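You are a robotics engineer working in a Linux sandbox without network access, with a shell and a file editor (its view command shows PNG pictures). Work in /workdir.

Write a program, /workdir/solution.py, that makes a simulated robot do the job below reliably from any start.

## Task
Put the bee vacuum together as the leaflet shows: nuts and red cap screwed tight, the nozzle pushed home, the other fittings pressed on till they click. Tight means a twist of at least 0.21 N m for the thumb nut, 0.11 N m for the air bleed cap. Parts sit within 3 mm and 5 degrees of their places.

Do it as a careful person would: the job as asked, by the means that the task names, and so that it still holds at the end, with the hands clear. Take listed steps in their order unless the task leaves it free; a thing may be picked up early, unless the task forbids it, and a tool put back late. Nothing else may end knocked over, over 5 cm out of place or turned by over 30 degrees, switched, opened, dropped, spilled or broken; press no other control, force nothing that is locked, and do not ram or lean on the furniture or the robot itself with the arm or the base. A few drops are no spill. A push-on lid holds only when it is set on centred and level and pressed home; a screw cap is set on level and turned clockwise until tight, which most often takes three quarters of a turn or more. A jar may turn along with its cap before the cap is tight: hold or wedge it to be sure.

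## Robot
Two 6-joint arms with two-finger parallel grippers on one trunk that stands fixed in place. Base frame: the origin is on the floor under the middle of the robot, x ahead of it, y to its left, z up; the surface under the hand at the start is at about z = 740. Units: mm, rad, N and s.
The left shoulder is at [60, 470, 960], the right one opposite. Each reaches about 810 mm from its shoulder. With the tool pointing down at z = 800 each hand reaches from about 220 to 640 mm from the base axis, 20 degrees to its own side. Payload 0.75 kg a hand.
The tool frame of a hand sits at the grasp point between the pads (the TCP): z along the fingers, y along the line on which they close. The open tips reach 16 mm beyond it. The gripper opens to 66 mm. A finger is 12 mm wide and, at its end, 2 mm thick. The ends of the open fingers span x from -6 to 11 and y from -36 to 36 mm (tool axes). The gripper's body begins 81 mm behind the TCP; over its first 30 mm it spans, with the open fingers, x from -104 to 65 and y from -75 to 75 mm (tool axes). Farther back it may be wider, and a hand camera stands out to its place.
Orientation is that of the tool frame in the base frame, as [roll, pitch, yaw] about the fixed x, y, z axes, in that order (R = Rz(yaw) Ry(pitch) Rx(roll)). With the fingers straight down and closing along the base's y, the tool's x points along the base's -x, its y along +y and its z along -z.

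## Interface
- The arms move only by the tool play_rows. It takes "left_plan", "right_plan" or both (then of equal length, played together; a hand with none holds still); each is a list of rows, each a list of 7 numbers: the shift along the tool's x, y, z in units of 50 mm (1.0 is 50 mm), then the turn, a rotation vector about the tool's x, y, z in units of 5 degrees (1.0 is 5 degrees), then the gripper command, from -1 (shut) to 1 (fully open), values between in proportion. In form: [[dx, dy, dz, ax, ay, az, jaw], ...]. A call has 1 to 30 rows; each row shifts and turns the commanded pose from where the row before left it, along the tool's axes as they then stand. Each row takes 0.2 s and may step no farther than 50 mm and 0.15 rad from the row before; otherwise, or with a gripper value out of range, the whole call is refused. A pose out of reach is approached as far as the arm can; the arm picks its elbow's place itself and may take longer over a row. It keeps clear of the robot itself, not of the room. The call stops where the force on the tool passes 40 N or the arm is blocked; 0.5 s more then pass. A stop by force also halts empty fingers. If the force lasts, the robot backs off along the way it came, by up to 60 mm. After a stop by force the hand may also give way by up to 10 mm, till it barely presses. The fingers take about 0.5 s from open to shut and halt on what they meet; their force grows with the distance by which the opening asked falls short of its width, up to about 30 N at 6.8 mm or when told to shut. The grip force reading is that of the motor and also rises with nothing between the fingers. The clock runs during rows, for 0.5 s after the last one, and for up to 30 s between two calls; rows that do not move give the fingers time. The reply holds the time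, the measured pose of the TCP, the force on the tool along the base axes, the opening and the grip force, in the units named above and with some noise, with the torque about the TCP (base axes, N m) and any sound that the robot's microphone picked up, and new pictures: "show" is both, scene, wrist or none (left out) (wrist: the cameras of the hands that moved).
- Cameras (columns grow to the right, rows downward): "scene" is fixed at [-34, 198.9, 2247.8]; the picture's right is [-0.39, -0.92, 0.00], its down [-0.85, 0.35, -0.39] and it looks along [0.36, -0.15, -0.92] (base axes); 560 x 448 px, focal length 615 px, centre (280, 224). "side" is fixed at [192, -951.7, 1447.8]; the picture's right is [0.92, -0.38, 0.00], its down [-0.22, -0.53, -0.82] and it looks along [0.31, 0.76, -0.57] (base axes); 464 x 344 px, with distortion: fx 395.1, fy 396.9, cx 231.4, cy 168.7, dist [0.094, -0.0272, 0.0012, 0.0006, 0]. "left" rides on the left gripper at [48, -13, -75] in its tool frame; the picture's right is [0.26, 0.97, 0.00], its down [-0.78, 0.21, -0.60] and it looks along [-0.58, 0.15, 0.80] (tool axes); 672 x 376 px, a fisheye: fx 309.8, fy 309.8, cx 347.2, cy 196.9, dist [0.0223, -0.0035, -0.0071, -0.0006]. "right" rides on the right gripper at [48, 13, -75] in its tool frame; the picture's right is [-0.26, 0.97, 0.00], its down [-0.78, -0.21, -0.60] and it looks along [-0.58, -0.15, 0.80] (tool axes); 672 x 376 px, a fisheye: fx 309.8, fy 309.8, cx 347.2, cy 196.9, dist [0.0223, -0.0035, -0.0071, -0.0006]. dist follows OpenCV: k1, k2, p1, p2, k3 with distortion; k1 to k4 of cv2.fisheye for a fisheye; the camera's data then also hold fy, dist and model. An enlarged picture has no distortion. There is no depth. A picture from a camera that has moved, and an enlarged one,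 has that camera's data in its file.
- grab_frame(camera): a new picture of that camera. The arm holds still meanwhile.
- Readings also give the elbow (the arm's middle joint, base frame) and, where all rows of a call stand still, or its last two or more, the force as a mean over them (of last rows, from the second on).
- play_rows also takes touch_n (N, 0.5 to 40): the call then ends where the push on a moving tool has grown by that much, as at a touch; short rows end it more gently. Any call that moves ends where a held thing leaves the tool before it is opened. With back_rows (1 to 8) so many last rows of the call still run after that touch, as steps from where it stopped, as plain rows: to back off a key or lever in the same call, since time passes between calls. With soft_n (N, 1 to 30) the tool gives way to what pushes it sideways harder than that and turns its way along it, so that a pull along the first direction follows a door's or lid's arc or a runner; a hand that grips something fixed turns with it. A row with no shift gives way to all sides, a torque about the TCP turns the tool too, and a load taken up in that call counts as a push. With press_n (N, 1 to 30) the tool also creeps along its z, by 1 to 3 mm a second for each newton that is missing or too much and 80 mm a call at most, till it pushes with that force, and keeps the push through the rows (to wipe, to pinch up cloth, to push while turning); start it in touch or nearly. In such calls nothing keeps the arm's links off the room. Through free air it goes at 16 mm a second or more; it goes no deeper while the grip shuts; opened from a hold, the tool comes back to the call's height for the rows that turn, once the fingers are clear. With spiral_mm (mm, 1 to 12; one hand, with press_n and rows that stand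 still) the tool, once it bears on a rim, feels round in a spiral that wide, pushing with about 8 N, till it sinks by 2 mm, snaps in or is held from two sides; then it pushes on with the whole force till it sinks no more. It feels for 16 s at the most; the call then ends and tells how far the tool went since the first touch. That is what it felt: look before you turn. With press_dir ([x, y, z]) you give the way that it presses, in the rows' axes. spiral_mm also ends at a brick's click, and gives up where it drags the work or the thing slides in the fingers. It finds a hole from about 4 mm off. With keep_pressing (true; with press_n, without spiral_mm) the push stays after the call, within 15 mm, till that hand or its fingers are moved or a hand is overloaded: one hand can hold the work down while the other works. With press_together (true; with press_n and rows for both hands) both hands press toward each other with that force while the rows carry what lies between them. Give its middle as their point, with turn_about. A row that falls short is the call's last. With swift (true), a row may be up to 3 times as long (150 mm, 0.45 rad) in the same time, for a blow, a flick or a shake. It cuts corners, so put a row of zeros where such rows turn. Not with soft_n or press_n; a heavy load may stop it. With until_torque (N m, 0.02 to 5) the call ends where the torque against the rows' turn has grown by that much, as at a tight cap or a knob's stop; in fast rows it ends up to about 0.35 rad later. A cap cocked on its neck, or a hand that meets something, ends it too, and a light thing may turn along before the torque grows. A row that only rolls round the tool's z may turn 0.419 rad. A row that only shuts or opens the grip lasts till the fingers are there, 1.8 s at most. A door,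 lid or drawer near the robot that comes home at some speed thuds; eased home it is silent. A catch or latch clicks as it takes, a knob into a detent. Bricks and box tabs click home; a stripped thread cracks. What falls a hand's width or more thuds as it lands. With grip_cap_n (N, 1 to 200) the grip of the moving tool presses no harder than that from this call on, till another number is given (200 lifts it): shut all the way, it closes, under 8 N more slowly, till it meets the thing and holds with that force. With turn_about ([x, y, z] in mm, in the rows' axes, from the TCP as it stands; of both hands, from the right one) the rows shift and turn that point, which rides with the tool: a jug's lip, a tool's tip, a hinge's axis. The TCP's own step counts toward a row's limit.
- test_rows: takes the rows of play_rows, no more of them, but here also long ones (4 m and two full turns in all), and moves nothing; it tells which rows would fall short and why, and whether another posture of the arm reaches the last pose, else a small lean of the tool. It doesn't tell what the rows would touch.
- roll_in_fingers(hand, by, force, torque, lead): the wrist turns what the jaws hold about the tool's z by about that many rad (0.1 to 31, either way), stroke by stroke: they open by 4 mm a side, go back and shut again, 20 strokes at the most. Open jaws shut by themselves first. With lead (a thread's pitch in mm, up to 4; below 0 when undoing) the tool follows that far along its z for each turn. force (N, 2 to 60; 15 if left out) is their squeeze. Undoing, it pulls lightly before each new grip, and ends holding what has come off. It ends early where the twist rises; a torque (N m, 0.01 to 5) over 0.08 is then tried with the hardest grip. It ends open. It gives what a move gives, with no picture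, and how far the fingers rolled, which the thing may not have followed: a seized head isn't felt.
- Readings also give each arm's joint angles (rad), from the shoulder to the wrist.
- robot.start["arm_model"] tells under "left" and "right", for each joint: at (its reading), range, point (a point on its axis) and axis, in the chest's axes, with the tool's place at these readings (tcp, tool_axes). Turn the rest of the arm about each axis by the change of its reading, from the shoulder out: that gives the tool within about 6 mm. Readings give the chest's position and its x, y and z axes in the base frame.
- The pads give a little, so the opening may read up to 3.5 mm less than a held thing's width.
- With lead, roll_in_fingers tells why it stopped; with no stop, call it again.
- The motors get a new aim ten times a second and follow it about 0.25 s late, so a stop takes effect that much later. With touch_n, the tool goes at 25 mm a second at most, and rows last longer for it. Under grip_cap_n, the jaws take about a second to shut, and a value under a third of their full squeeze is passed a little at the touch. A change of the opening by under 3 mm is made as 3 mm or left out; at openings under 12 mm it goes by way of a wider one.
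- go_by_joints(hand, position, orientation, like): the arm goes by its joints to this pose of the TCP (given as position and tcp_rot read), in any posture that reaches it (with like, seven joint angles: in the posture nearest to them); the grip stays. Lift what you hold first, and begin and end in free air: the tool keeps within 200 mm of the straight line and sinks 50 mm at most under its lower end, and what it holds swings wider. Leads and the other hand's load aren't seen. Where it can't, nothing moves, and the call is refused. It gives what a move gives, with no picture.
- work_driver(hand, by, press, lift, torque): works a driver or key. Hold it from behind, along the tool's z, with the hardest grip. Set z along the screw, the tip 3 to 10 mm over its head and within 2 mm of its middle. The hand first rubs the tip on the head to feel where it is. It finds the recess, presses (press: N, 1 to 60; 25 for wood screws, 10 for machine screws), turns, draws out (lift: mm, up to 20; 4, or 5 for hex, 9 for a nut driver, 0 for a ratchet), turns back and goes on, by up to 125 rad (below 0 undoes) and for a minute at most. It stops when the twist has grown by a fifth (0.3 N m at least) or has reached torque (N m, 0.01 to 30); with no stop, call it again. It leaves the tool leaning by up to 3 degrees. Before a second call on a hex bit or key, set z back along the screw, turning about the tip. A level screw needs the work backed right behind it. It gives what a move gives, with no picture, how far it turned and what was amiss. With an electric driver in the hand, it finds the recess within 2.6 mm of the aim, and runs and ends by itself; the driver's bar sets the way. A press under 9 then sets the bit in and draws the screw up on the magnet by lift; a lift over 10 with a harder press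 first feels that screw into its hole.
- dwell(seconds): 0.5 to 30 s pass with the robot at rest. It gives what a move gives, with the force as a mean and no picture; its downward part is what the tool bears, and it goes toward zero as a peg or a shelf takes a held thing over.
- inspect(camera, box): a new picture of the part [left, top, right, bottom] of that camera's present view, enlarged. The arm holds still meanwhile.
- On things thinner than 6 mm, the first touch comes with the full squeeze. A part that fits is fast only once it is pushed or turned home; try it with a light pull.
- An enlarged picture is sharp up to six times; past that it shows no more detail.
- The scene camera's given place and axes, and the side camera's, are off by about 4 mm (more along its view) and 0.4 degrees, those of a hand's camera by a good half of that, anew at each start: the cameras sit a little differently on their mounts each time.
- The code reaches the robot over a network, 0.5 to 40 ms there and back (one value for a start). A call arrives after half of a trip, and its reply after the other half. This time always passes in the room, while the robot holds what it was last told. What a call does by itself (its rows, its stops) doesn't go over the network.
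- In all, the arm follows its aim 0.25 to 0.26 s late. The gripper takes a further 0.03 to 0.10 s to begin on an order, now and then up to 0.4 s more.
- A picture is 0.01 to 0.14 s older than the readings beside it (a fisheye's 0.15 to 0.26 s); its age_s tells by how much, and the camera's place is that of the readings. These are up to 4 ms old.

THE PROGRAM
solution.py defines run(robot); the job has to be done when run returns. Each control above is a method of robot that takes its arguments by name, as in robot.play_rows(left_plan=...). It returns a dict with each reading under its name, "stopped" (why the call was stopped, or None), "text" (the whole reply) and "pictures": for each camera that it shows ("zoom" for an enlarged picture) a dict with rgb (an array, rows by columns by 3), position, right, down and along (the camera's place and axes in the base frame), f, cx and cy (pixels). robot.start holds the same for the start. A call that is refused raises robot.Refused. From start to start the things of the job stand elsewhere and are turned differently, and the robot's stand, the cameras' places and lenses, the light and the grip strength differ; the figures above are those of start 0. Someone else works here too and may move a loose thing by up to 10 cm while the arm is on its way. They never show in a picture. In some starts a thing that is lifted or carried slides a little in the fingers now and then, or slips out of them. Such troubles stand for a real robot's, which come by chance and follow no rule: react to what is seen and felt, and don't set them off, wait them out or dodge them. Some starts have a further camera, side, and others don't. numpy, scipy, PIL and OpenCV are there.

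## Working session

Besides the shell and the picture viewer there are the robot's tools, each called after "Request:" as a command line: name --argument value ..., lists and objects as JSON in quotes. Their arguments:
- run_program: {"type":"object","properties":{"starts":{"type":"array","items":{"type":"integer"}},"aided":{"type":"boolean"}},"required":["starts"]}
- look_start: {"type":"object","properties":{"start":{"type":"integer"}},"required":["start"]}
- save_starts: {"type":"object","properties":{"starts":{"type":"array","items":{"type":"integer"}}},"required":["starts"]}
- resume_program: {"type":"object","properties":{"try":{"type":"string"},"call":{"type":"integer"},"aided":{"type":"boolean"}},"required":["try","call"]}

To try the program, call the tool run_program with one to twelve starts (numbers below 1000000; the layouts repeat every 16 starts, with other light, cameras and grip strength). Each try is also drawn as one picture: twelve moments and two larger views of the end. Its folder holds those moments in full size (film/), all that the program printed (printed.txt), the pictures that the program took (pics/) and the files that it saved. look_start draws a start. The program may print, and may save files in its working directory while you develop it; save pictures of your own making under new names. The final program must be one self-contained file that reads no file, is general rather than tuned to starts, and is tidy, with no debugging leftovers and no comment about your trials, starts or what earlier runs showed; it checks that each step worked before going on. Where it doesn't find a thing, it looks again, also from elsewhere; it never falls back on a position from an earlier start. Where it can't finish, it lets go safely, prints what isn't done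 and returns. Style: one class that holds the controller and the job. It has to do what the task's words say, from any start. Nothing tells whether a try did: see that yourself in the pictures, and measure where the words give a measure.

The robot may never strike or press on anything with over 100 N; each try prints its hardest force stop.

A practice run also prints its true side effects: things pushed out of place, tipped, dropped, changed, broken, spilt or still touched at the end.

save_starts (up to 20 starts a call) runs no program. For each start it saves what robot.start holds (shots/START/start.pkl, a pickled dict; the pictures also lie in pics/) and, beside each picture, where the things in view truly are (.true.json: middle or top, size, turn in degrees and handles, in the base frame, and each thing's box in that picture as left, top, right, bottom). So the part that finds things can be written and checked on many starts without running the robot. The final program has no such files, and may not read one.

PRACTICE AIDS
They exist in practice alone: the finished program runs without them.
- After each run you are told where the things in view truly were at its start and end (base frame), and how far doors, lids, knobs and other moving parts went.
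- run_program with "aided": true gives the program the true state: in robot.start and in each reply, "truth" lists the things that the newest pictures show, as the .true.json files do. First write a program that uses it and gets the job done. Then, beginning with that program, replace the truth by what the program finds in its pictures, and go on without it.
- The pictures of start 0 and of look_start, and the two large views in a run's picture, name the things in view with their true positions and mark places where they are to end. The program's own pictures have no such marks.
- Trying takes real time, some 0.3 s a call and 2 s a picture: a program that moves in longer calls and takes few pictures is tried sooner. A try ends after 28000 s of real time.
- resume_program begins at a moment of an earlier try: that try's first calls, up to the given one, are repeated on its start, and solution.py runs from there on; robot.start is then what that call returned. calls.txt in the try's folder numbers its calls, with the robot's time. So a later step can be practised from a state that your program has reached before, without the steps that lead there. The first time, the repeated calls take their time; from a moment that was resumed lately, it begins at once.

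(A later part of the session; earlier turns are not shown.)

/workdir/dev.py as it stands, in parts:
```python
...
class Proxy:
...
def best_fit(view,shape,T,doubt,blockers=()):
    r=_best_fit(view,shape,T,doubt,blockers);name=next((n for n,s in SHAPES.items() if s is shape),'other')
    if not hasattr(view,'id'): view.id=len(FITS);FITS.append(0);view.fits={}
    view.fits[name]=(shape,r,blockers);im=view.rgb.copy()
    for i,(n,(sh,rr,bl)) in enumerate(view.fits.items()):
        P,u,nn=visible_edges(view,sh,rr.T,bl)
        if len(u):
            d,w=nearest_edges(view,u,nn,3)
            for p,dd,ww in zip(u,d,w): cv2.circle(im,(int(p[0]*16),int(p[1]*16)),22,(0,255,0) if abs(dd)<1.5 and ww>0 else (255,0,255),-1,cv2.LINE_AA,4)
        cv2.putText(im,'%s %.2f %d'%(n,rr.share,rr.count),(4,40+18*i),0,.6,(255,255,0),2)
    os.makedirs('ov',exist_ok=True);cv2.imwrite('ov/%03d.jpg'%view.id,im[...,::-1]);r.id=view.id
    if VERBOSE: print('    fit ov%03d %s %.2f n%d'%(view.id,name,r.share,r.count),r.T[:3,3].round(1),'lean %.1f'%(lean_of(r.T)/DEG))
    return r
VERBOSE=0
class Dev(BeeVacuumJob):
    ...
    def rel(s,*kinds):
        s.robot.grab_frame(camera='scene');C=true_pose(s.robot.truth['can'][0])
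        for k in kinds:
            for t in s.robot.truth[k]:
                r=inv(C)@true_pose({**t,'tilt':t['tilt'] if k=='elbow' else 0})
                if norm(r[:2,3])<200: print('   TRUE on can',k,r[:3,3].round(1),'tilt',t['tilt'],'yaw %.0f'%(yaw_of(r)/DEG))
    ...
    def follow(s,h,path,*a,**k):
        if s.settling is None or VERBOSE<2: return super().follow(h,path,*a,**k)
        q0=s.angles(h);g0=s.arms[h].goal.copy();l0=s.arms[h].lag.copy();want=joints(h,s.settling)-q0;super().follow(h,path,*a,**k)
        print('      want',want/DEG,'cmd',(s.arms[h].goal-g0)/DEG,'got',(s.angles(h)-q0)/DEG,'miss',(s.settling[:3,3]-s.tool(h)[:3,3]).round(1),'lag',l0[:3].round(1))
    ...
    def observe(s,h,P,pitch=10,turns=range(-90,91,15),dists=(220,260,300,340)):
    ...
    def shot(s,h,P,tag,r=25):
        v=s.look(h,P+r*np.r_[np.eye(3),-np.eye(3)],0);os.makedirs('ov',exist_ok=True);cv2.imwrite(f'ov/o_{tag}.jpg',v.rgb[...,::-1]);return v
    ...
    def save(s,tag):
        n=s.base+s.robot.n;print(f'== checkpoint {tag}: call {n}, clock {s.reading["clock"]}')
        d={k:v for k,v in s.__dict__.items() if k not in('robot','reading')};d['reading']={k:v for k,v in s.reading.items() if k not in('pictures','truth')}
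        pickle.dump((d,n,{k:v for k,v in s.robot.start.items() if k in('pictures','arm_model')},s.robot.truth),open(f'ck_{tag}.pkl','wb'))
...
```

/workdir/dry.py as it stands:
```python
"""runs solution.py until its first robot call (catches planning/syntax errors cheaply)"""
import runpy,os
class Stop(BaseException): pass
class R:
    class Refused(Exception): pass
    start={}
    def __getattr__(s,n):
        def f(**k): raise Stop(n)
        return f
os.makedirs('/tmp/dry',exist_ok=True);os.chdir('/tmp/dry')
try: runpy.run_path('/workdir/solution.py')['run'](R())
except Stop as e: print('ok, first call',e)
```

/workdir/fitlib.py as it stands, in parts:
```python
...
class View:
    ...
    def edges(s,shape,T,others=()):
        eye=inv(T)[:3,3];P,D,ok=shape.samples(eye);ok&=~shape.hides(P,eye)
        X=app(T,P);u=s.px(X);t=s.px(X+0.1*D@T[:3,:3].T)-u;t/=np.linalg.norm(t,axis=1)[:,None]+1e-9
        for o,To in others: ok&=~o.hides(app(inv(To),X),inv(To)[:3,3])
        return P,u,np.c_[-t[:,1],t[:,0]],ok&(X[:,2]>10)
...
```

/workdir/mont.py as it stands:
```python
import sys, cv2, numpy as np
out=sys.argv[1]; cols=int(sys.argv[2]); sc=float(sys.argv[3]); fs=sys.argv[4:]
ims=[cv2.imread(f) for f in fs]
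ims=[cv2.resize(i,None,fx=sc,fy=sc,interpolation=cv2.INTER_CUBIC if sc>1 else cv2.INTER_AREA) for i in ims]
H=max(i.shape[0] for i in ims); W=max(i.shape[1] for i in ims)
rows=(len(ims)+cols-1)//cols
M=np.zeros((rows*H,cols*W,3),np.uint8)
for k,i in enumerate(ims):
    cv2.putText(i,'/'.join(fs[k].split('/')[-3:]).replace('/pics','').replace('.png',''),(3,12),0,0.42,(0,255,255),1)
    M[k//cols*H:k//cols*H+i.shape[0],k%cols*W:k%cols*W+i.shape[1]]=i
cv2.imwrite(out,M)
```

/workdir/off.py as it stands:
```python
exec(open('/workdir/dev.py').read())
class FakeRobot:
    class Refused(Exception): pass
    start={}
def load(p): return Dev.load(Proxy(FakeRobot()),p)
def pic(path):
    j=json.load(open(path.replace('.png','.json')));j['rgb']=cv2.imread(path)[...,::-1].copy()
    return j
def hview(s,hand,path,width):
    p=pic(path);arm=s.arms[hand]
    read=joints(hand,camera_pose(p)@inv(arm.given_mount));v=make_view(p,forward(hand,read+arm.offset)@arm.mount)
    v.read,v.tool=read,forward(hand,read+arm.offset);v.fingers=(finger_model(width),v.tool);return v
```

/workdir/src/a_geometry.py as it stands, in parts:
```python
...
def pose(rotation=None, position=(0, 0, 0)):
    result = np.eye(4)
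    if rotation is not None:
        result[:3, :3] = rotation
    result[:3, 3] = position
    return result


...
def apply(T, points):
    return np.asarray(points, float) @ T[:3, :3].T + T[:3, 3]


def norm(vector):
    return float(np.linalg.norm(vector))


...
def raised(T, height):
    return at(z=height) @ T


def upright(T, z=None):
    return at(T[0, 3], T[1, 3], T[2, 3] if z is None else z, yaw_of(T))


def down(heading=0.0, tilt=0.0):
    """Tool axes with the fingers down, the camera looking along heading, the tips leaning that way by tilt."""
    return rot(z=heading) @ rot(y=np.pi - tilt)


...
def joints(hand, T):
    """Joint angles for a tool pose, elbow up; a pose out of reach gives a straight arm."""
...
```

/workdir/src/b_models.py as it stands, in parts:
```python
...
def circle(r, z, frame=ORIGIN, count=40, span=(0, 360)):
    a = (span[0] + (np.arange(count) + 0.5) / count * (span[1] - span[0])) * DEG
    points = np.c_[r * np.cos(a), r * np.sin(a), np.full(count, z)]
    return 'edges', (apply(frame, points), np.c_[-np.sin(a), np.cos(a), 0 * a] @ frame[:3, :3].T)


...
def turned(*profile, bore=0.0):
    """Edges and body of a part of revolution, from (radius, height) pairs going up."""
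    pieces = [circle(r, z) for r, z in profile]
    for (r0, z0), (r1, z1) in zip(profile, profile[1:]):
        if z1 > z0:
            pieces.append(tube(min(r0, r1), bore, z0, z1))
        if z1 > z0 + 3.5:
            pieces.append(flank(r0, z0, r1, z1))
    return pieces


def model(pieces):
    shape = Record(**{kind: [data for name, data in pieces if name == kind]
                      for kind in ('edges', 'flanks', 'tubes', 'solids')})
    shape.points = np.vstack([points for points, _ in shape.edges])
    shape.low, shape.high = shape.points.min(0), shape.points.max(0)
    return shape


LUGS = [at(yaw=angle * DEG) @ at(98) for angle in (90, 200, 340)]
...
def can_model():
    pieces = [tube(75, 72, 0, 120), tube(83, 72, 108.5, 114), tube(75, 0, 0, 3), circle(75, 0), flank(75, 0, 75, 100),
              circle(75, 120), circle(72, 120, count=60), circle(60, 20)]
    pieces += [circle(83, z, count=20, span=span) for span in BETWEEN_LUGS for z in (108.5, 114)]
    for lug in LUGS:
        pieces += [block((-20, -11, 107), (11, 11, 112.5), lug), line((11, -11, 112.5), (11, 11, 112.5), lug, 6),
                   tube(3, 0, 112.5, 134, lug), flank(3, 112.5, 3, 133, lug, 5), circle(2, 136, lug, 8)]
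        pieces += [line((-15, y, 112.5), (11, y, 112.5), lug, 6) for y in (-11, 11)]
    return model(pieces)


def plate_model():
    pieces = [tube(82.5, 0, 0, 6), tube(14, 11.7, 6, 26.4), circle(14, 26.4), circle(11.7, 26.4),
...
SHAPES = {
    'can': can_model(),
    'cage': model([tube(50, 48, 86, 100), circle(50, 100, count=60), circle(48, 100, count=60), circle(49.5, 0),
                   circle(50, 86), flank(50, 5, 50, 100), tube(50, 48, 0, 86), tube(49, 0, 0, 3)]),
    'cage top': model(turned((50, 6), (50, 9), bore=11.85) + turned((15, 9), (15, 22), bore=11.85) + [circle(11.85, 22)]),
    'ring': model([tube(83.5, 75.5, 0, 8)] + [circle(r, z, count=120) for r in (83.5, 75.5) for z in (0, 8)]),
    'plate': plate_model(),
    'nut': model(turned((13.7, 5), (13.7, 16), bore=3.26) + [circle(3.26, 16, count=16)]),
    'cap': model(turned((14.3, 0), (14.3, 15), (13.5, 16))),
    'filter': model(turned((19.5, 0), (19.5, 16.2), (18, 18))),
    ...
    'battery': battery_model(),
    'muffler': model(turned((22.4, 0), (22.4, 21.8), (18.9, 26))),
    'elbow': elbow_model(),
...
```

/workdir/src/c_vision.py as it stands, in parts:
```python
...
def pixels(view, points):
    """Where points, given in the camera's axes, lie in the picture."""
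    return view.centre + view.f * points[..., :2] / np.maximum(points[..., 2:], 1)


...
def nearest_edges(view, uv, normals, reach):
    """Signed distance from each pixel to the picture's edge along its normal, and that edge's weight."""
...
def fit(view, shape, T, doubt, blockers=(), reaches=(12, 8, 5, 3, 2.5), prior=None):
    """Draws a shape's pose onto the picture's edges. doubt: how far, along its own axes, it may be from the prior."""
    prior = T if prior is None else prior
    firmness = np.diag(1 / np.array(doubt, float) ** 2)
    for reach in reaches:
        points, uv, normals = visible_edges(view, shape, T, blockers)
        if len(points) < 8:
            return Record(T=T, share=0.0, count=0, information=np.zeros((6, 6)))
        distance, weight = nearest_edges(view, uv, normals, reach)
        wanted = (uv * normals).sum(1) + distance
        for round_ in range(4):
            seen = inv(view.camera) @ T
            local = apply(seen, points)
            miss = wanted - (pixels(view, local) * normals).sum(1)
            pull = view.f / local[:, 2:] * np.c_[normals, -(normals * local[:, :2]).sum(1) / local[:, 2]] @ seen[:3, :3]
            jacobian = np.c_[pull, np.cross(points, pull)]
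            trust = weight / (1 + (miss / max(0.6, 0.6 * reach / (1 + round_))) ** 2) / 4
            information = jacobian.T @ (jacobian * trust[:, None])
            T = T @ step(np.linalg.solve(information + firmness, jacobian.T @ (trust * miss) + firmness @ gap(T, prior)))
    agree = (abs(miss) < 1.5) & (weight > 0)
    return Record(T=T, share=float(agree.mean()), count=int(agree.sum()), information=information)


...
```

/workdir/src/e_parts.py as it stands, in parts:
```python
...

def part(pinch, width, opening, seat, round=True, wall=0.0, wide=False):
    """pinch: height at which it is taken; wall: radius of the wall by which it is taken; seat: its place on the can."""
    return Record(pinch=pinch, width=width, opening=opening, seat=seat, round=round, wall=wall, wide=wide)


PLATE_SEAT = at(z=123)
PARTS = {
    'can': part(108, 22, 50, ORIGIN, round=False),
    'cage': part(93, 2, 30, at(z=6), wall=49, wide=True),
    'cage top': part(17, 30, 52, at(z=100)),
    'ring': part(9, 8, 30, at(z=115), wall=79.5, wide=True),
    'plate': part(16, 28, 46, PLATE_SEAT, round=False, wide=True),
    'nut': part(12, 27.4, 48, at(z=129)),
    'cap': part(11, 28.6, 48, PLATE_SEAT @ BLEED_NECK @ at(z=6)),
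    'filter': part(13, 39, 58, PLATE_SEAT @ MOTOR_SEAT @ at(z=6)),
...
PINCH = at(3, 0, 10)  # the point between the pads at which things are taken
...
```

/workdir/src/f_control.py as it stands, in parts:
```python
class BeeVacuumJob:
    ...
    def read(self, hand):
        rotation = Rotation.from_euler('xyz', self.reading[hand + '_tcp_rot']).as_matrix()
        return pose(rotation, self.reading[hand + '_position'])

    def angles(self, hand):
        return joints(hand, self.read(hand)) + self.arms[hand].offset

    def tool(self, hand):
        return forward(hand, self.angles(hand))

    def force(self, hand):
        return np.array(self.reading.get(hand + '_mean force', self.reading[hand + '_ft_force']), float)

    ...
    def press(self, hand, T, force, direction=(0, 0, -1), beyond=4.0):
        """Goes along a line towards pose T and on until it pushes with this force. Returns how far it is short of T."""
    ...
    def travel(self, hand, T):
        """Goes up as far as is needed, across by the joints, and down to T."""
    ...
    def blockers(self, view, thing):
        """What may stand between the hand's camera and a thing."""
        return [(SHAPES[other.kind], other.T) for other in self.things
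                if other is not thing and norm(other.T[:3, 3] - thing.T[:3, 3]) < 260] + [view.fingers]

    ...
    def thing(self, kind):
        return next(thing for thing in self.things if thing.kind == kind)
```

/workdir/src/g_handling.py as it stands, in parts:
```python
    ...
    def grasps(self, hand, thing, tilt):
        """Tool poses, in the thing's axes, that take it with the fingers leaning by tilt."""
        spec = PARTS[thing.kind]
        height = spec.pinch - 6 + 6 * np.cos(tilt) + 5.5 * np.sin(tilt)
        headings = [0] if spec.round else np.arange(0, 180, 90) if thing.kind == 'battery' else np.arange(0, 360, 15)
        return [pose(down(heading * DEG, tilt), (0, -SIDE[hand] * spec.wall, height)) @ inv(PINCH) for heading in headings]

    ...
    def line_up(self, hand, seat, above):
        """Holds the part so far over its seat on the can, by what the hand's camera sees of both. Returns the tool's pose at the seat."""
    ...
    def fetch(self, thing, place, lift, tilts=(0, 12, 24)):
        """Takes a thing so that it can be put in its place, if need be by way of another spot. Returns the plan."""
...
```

View /workdir/v/a.png

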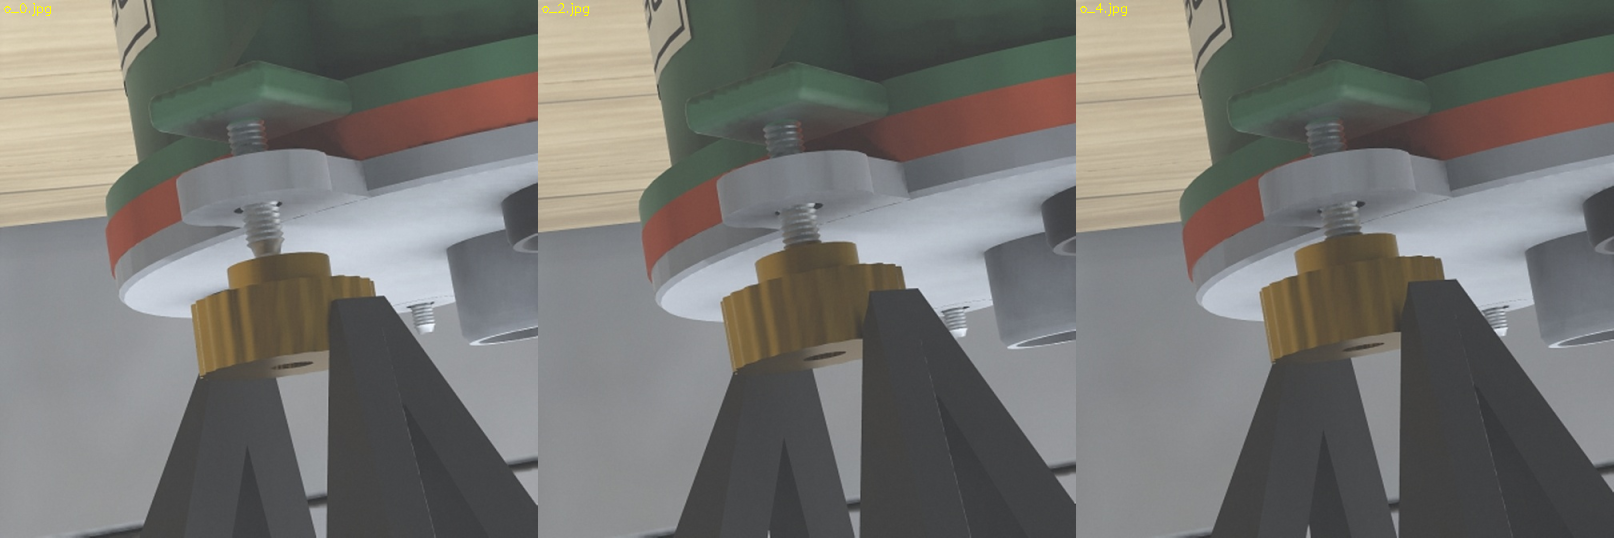

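```bash
cd /workdir; ls runs/024_start4/pics | grep zoom | grep png | tr '\n' ' '; cat > t1.py <<'EOF'
exec(open('/workdir/off.py').read())
s=load('runs/024_start4/ck_nutover.pkl');VERBOSE=1
fs=sorted(glob.glob('runs/024_start4/pics/*zoom.png'))
for f in fs[8:15]:
    v=hview(s,'left',f,40);print(f,v.f,v.camera[:3,3],v.tool[:3,3])
v=hview(s,'left',fs[9],49);T=at(458.1,398.4,741.3)
a=np.arange(1440)*np.pi/720;r=np.arange(11,16,.02)
P=np.stack([r[:,None]*np.cos(a),r[:,None]*np.sin(a),16+0*r[:,None]*a],-1)
uv=pixels(v,apply(inv(v.camera)@T,P));im=cv2.remap(v.rgb,uv.astype(np.float32),None,cv2.INTER_CUBIC)
cv2.imwrite('v/a.png',im[...,::-1])
EOF
python3 t1.py
```

```text
360_zoom.png 364_zoom.png 366_zoom.png 370_zoom.png 373_zoom.png 374_zoom.png 391_zoom.png 392_zoom.png 397_zoom.png 399_zoom.png 404_zoom.png 408_zoom.png 409_zoom.png 411_zoom.png 412_zoom.png 417_zoom.png 418_zoom.png 423_zoom.png 424_zoom.png 427_zoom.png 428_zoom.png runs/024_start4/pics/397_zoom.png 1062.2 [407.33 391.22 900.82] [455.51 398.79 822.12]
runs/024_start4/pics/399_zoom.png 1525.5 [405.46 386.81 858.16] [453.77 394.21 779.53]
runs/024_start4/pics/404_zoom.png 1555.5 [413.35 389.24 865.06] [462.42 398.64 787.11]
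runs/024_start4/pics/408_zoom.png 1568.4 [335.35  37.45 996.37] [331.31 -11.52 917.9 ]
runs/024_start4/pics/409_zoom.png 431.2 [335.35  37.45 996.27] [331.31 -11.52 917.8 ]
runs/024_start4/pics/411_zoom.png 1555.5 [337.02  38.24 981.46] [334.1  -10.6  902.86]
runs/024_start4/pics/412_zoom.png 411.5 [337.02  38.25 981.36] [334.09 -10.59 902.76]
```

View /workdir/v/a.png

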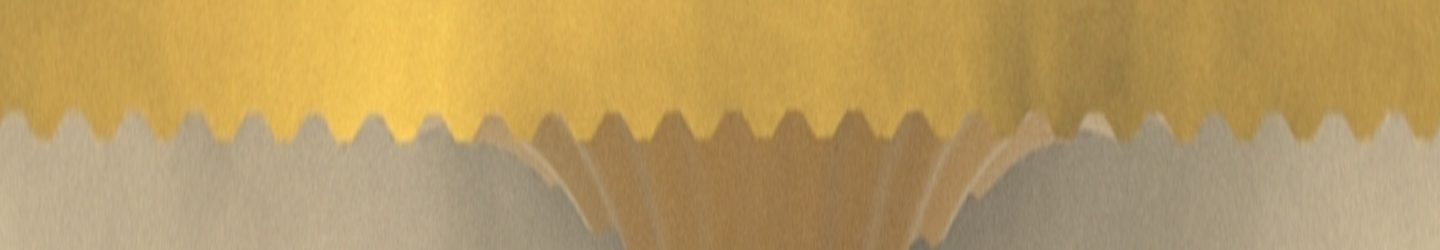

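```bash
cd /workdir; python3 - <<'EOF'
p='src/c_vision.py';s=open(p).read()
s=s.replace("""        distance, weight = nearest_edges(view, uv, normals, reach)
""","""        rough = shape.rough * view.f / norm(apply(T, points.mean(0)) - view.camera[:3, 3])
        distance, weight = nearest_edges(view, uv, normals, reach + 1.5 * rough)
""")
s=s.replace("max(0.6, 0.6 * reach / (1 + round_))","max(0.6 + 2 * rough, 0.6 * reach / (1 + round_))")
s=s.replace("agree = (abs(miss) < 1.5) & (weight > 0)","agree = (abs(miss) < 1.3 + 1.3 * rough) & (weight > 0)")
open(p,'w').write(s)
p='src/b_models.py';s=open(p).read()
s=s.replace('''def model(pieces):
    shape = Record(**{''','''def model(pieces, rough=0.08):
    """rough: by how much facets or ribs depart from the edges."""
    shape = Record(rough=rough, **{''')
s=s.replace("""                      for kind in ('edges', 'flanks', 'tubes', 'solids')})""","""                                   for kind in ('edges', 'flanks', 'tubes', 'solids')})""")
s=s.replace("pieces = [circle(r, z) for r, z in profile]","pieces = [circle(r, z, count=67) for r, z in profile]")
s=s.replace("""'nut': model(turned((13.7, 5), (13.7, 16), bore=3.26) + [circle(3.26, 16, count=16)]),""","""'nut': model(turned((13.72, 5), (13.72, 16), bore=3.26) + [circle(3.26, 16, count=16)], 0.3),""")
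s=s.replace("(13.5, 16))),","(13.5, 16)), 0.25),").replace("(18.9, 26))),","(18.9, 26)), 0.25),")
s=s.replace("""    return model(pieces)


SHAPES""","""    return model(pieces, 0.02)


SHAPES""")
open(p,'w').write(s)
p='dev.py';s=open(p).read()
s=s.replace("d,w=nearest_edges(view,u,nn,3)","ro=sh.rough*view.f/norm(apply(rr.T,P.mean(0))-view.camera[:3,3]);d,w=nearest_edges(view,u,nn,3+1.5*ro)").replace("abs(dd)<1.5 and","abs(dd)<1.3+1.3*ro and")
open(p,'w').write(s)
EOF
cat > t1.py <<'EOF'
exec(open('/workdir/off.py').read())
s=load('runs/024_start4/ck_nutover.pkl');VERBOSE=1
fs=sorted(glob.glob('runs/024_start4/pics/*zoom.png'))
os.chdir('/tmp/dry');fs=['/workdir/'+f for f in fs]
for f,w,T in((fs[8],49,at(458,398,741)),(fs[9],49,at(458,398,741)),(fs[10],26.6,at(459.6,398.8,765.3)),(fs[11],26.6,at(332.2,-8.3,896.7)),(fs[13],26.6,at(335.3,-7.3,881.6))):
    v=hview(s,'left',f,w);r=best_fit(v,SHAPES['nut'],T,(3,3,3,.03,.03,.03),[v.fingers]);print('   in tool',(inv(v.tool)@r.T)[:3,3])
for f in(fs[12],fs[14]):
    v=hview(s,'left',f,26.6);th=s.thing('plate');r=best_fit(v,SHAPES['plate'],th.T,(3,3,3,.01,.01,.03),s.blockers(v,th));print(apply(r.T@LUGS[1],(0,0,6)))
EOF
python3 t1.py
```

```text
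    fit ov000 nut 0.99 n130 [458.7 398.4 740.9] lean 1.4
   in tool [-4.25  1.19 81.17]
    fit ov001 nut 1.00 n131 [458.8 398.3 739.9] lean 1.0
   in tool [-5.02  5.23 39.46]
    fit ov002 nut 1.00 n101 [460.2 398.5 764.3] lean 0.3
   in tool [ 2.18 -0.36 22.79]
    fit ov003 nut 0.98 n98 [332.2  -9.  895.4] lean 1.0
   in tool [ 2.33 -0.22 22.52]
    fit ov004 nut 1.00 n100 [335.4  -8.1 880.3] lean 2.0
   in tool [ 2.29 -0.14 22.61]
    fit ov005 plate 0.80 n183 [389.   67.3 862.4] lean 0.5
[329.24 -10.39 868.29]
    fit ov006 plate 0.83 n175 [389.   67.2 862.3] lean 0.6
[329.28 -10.4  868.85]
```

```bash
cd /workdir; python3 - <<'EOF'
p='src/e_parts.py';s=open(p).read()
s=s.replace("wall=0.0, wide=False):","wall=0.0, wide=False, screwed=False):").replace("wide=wide)","wide=wide, screwed=screwed)")
s=s.replace("48, at(z=129))","48, at(z=129), screwed=True)").replace("BLEED_NECK @ at(z=6))","BLEED_NECK @ at(z=6), screwed=True)")
open(p,'w').write(s)
p='src/g_handling.py';s=open(p).read()
s=s.replace("""        return [pose(down(heading * DEG, tilt), (0, -SIDE[hand] * spec.wall, height)) @ inv(PINCH) for heading in headings]""",
"""        pinch = at(0.5, 0, 10) if spec.screwed and not tilt else PINCH
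        return [pose(down(heading * DEG, tilt), (0, -SIDE[hand] * spec.wall, height)) @ inv(pinch) for heading in headings]""")
open(p,'w').write(s)
EOF
cat > solution.py <<'EOF'
exec(open('/workdir/dev.py').read())
def run(robot):
    global VERBOSE
    s=Dev.load(Proxy(robot),'/workdir/runs/024_start4/ck_plate.pkl');VERBOSE=0
    can=s.thing('can')
    nuts=sorted([t for t in s.things if t.kind=='nut'],key=lambda t:-t.T[1,3])
    can.T=upright(s.thing('plate').T@inv(PLATE_SEAT))
    th=nuts[0];seat=LUGS[1]@PARTS['nut'].seat;entry=8
    p=s.fetch(th,can.T@seat,entry+22,(0,));h=p.hand;seat=inv(can.T)@p.end;a=s.arms[h]
    q=joints(h,p.end@a.grasp);seat=seat@at(yaw=q[5]+2.7);VERBOSE=1
    s.travel(h,raised(can.T@seat@a.grasp,entry+22));P=apply(can.T@LUGS[1],(0,0,138))
    s.observe('right',P,8)
    T=s.line_up(h,seat,entry+3);print(s.angles(h));s.shot('right',P,'0');s.rel('nut');s.save('nutover')
    print('short',s.press(h,T,3,beyond=3));s.shot('right',P,'1');s.rel('nut');s.save('nuton')
    q=s.angles(h);push=np.array([0,0,-3.])
    for k in range(6):
        s.follow(h,[q+np.array([0,0,0,0,0,.9*k+.15*j]) for j in (1,2,3,4,5,6,6)],push)
        print(k,'q5 %.2f'%s.angles(h)[5],s.tool(h)[:3,3]-T[:3,3],s.force(h),s.reading[h+'_wrist_torque']);s.rel('nut')
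    s.shot('right',P,'2');s.save('nut')
EOF
python3 dry.py
```

```text
 take nut left at [458.94 402.09] tilt 0 clock 501.4
ok, first call play_rows
```

Request:
resume_program --try "024_start4" --call 344 --aided true

```text
start 4: the program ran to its end; ended at 573 s after 48 calls; force stops 0; side effects: bv nut2 is still touched; picture: runs/027_start4/film.png
truly, at the start (base frame, mm): vacuum can middle [392.0, -127.0, 808.0], turned -173.0 degrees; mesh catch cage middle [659.0, 71.0, 790.0], turned -175.0 degrees; seal ring middle [392.0, 157.0, 744.0], turned -83.0 degrees; vacuum top plate middle [388.0, -362.0, 753.0], turned -87.0 degrees; fan filter middle [411.0, 303.0, 749.0], turned 109.0 degrees; suction nozzle middle [450.0, -534.0, 765.0], turned -90.0 degrees; catch cage top middle [570.0, 236.0, 751.0], turned -72.0 degrees; thumb nut middle [527.0, 50.0, 748.0], turned 92.0 degrees; thumb nut middle [456.0, 396.0, 748.0], turned -51.0 degrees; thumb nut middle [268.0, 64.0, 748.0], turned -101.0 degrees; air bleed cap middle [554.0, 350.0, 748.0], turned -16.0 degrees; fan motor middle [684.0, -578.0, 777.0], turned 127.0 degrees; exhaust muffler middle [356.0, -574.0, 753.0], turned -10.0 degrees; battery pack middle [583.0, -134.0, 765.0], turned -6.0 degrees; inlet elbow middle [524.0, -667.0, 761.0], turned 33.0 degrees
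truly, at the end (base frame, mm): vacuum can middle [378.0, 74.0, 808.0], turned 32.0 degrees; mesh catch cage middle [384.0, 63.0, 796.0], turned -37.0 degrees; seal ring middle [386.0, 63.0, 859.0], turned 107.0 degrees; vacuum top plate middle [378.0, 75.0, 876.0], turned 32.0 degrees; fan filter middle [411.0, 303.0, 749.0], turned 109.0 degrees; suction nozzle middle [450.0, -534.0, 765.0], turned -90.0 degrees; catch cage top middle [384.0, 63.0, 851.0], turned 73.0 degrees; thumb nut middle [325.0, 396.0, 748.0], turned 30.0 degrees; thumb nut middle [325.0, -15.0, 882.0], turned 108.0 degrees; thumb nut middle [287.0, 297.0, 748.0], turned 30.0 degrees; air bleed cap middle [554.0, 350.0, 748.0], turned -16.0 degrees; fan motor middle [684.0, -578.0, 777.0], turned 127.0 degrees; exhaust muffler middle [356.0, -574.0, 753.0], turned -10.0 degrees; battery pack middle [583.0, -134.0, 765.0], turned -6.0 degrees; inlet elbow middle [524.0, -667.0, 761.0], turned 33.0 degrees
 take nut left at [458.94 402.09] tilt 0 clock 501.4
   width 26.3 grasp off [ 0.8   0.33 -0.3  -0.02 -0.4  -0.27]
observe 260 -15 89.20757653122043
    fit ov003 nut 0.98 n98 [334.5  -6.7 899.1] lean 1.7
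    fit ov004 plate 0.77 n126 [391.   66.1 862.4] lean 0.4
    fit ov005 nut 0.98 n98 [338.7  -7.8 880.1] lean 1.6
    fit ov006 plate 0.72 n119 [390.9  65.8 862.6] lean 0.3
    settle 5 left 0.34
[-1.06  0.78  0.88  0.01  1.48 -2.7 ]
   TRUE on can nut [-91.5 -32.  139. ] tilt 3 yaw 24
== checkpoint nutover: call 372, clock 549.8
     press d -9.4 push 0 felt 1.8 side [0.1 0.2] [ 3. -3.]
     press d -8.9 push 0 felt 2.1 side [-0.3  0.2] [-1.  1.]
     press d -8.8 push 2 felt 2.8 side [-0.8  0.4] [-2.  2.]
     press d -8.3 push 4 felt 8.6 side [-0.7  0.3] [0. 2.]
short 8.325778131956667
   TRUE on can nut [-92.6 -34.7 138. ] tilt 0 yaw 25
== checkpoint nuton: call 379, clock 554.6
0 q5 -1.81 [-1.12  0.39  8.19] [-2.1  2.2  1.3] [-0.26, -0.12, 0.05]
   TRUE on can nut [-92.1 -33.9 135. ] tilt 0 yaw -26
1 q5 -0.90 [-1.22  0.6   7.98] [ 0.3 -1.1  2.5] [-0.1, -0.02, 0.02]
   TRUE on can nut [-92.1 -33.9 135. ] tilt 0 yaw -78
2 q5 -0.01 [-1.12  0.81  7.86] [-0.5  1.5  0.7] [-0.18, 0.05, 0.04]
   TRUE on can nut [-92.1 -33.9 135. ] tilt 0 yaw -129
3 q5 0.89 [-0.92  0.92  7.65] [ 0.2 -0.5  2.7] [-0.09, 0.02, 0.01]
   TRUE on can nut [-92.1 -33.9 134. ] tilt 0 yaw 179
4 q5 1.79 [-0.52  0.72  7.55] [-0.8 -0.4  2.5] [-0.04, 0.03, 0.07]
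   TRUE on can nut [-92.1 -33.9 134. ] tilt 0 yaw 128
5 q5 2.69 [-0.53  0.41  7.35] [ 0.8 -2.9  8.8] [0.01, 0.04, 0.03]
   TRUE on can nut [-92.1 -33.9 134. ] tilt 0 yaw 76
== checkpoint nut: call 392, clock 573.4
```

```bash
cd /workdir/runs/027_start4/ov && python3 ../../../mont.py ../../../v/a.png 3 0.6 o_0.jpg o_1.jpg o_2.jpg; head -12 ../printed.txt
```

```text
 take nut left at [458.94 402.09] tilt 0 clock 501.4
   width 26.3 grasp off [ 0.8   0.33 -0.3  -0.02 -0.4  -0.27]
observe 260 -15 89.20757653122043
    fit ov003 nut 0.98 n98 [334.5  -6.7 899.1] lean 1.7
    fit ov004 plate 0.77 n126 [391.   66.1 862.4] lean 0.4
    fit ov005 nut 0.98 n98 [338.7  -7.8 880.1] lean 1.6
    fit ov006 plate 0.72 n119 [390.9  65.8 862.6] lean 0.3
    settle 5 left 0.34
[-1.06  0.78  0.88  0.01  1.48 -2.7 ]
   TRUE on can nut [-91.5 -32.  139. ] tilt 3 yaw 24
== checkpoint nutover: call 372, clock 549.8
     press d -9.4 push 0 felt 1.8 side [0.1 0.2] [ 3. -3.]
```

View /workdir/v/a.png

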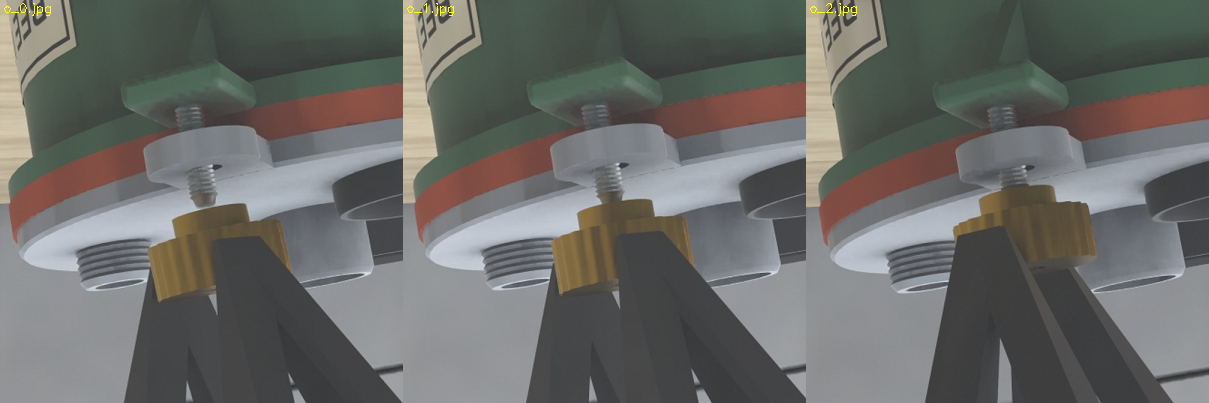

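```bash
cd /workdir; ls; wc -l src/*.py dev.py off.py; cat solution.py
```

```text
__pycache__
an7.py
an8.py
an_err.py
an_err2.py
an_err3.py
an_hyst.py
dev.py
devlib.py
dry.py
err0.pkl
err12.pkl
err20.pkl
err7.pkl
fitlib.py
laymap.py
m_finger.py
m_parts.py
m_plate.py
mont.py
mounts.pkl
off.py
ov
pics
plate.pkl
runs
shots
showlog.py
solution.py
src
start0
t1.py
v
  146 src/a_geometry.py
  149 src/b_models.py
  174 src/c_vision.py
   69 src/d_space.py
   31 src/e_parts.py
  334 src/f_control.py
  249 src/g_handling.py
  115 dev.py
   12 off.py
 1279 total
exec(open('/workdir/dev.py').read())
def run(robot):
    global VERBOSE
    s=Dev.load(Proxy(robot),'/workdir/runs/024_start4/ck_plate.pkl');VERBOSE=0
    can=s.thing('can')
    nuts=sorted([t for t in s.things if t.kind=='nut'],key=lambda t:-t.T[1,3])
    can.T=upright(s.thing('plate').T@inv(PLATE_SEAT))
    th=nuts[0];seat=LUGS[1]@PARTS['nut'].seat;entry=8
    p=s.fetch(th,can.T@seat,entry+22,(0,));h=p.hand;seat=inv(can.T)@p.end;a=s.arms[h]
    q=joints(h,p.end@a.grasp);seat=seat@at(yaw=q[5]+2.7);VERBOSE=1
    s.travel(h,raised(can.T@seat@a.grasp,entry+22));P=apply(can.T@LUGS[1],(0,0,138))
    s.observe('right',P,8)
    T=s.line_up(h,seat,entry+3);print(s.angles(h));s.shot('right',P,'0');s.rel('nut');s.save('nutover')
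    print('short',s.press(h,T,3,beyond=3));s.shot('right',P,'1');s.rel('nut');s.save('nuton')
    q=s.angles(h);push=np.array([0,0,-3.])
    for k in range(6):
        s.follow(h,[q+np.array([0,0,0,0,0,.9*k+.15*j]) for j in (1,2,3,4,5,6,6)],push)
        print(k,'q5 %.2f'%s.angles(h)[5],s.tool(h)[:3,3]-T[:3,3],s.force(h),s.reading[h+'_wrist_torque']);s.rel('nut')
    s.shot('right',P,'2');s.save('nut')
```

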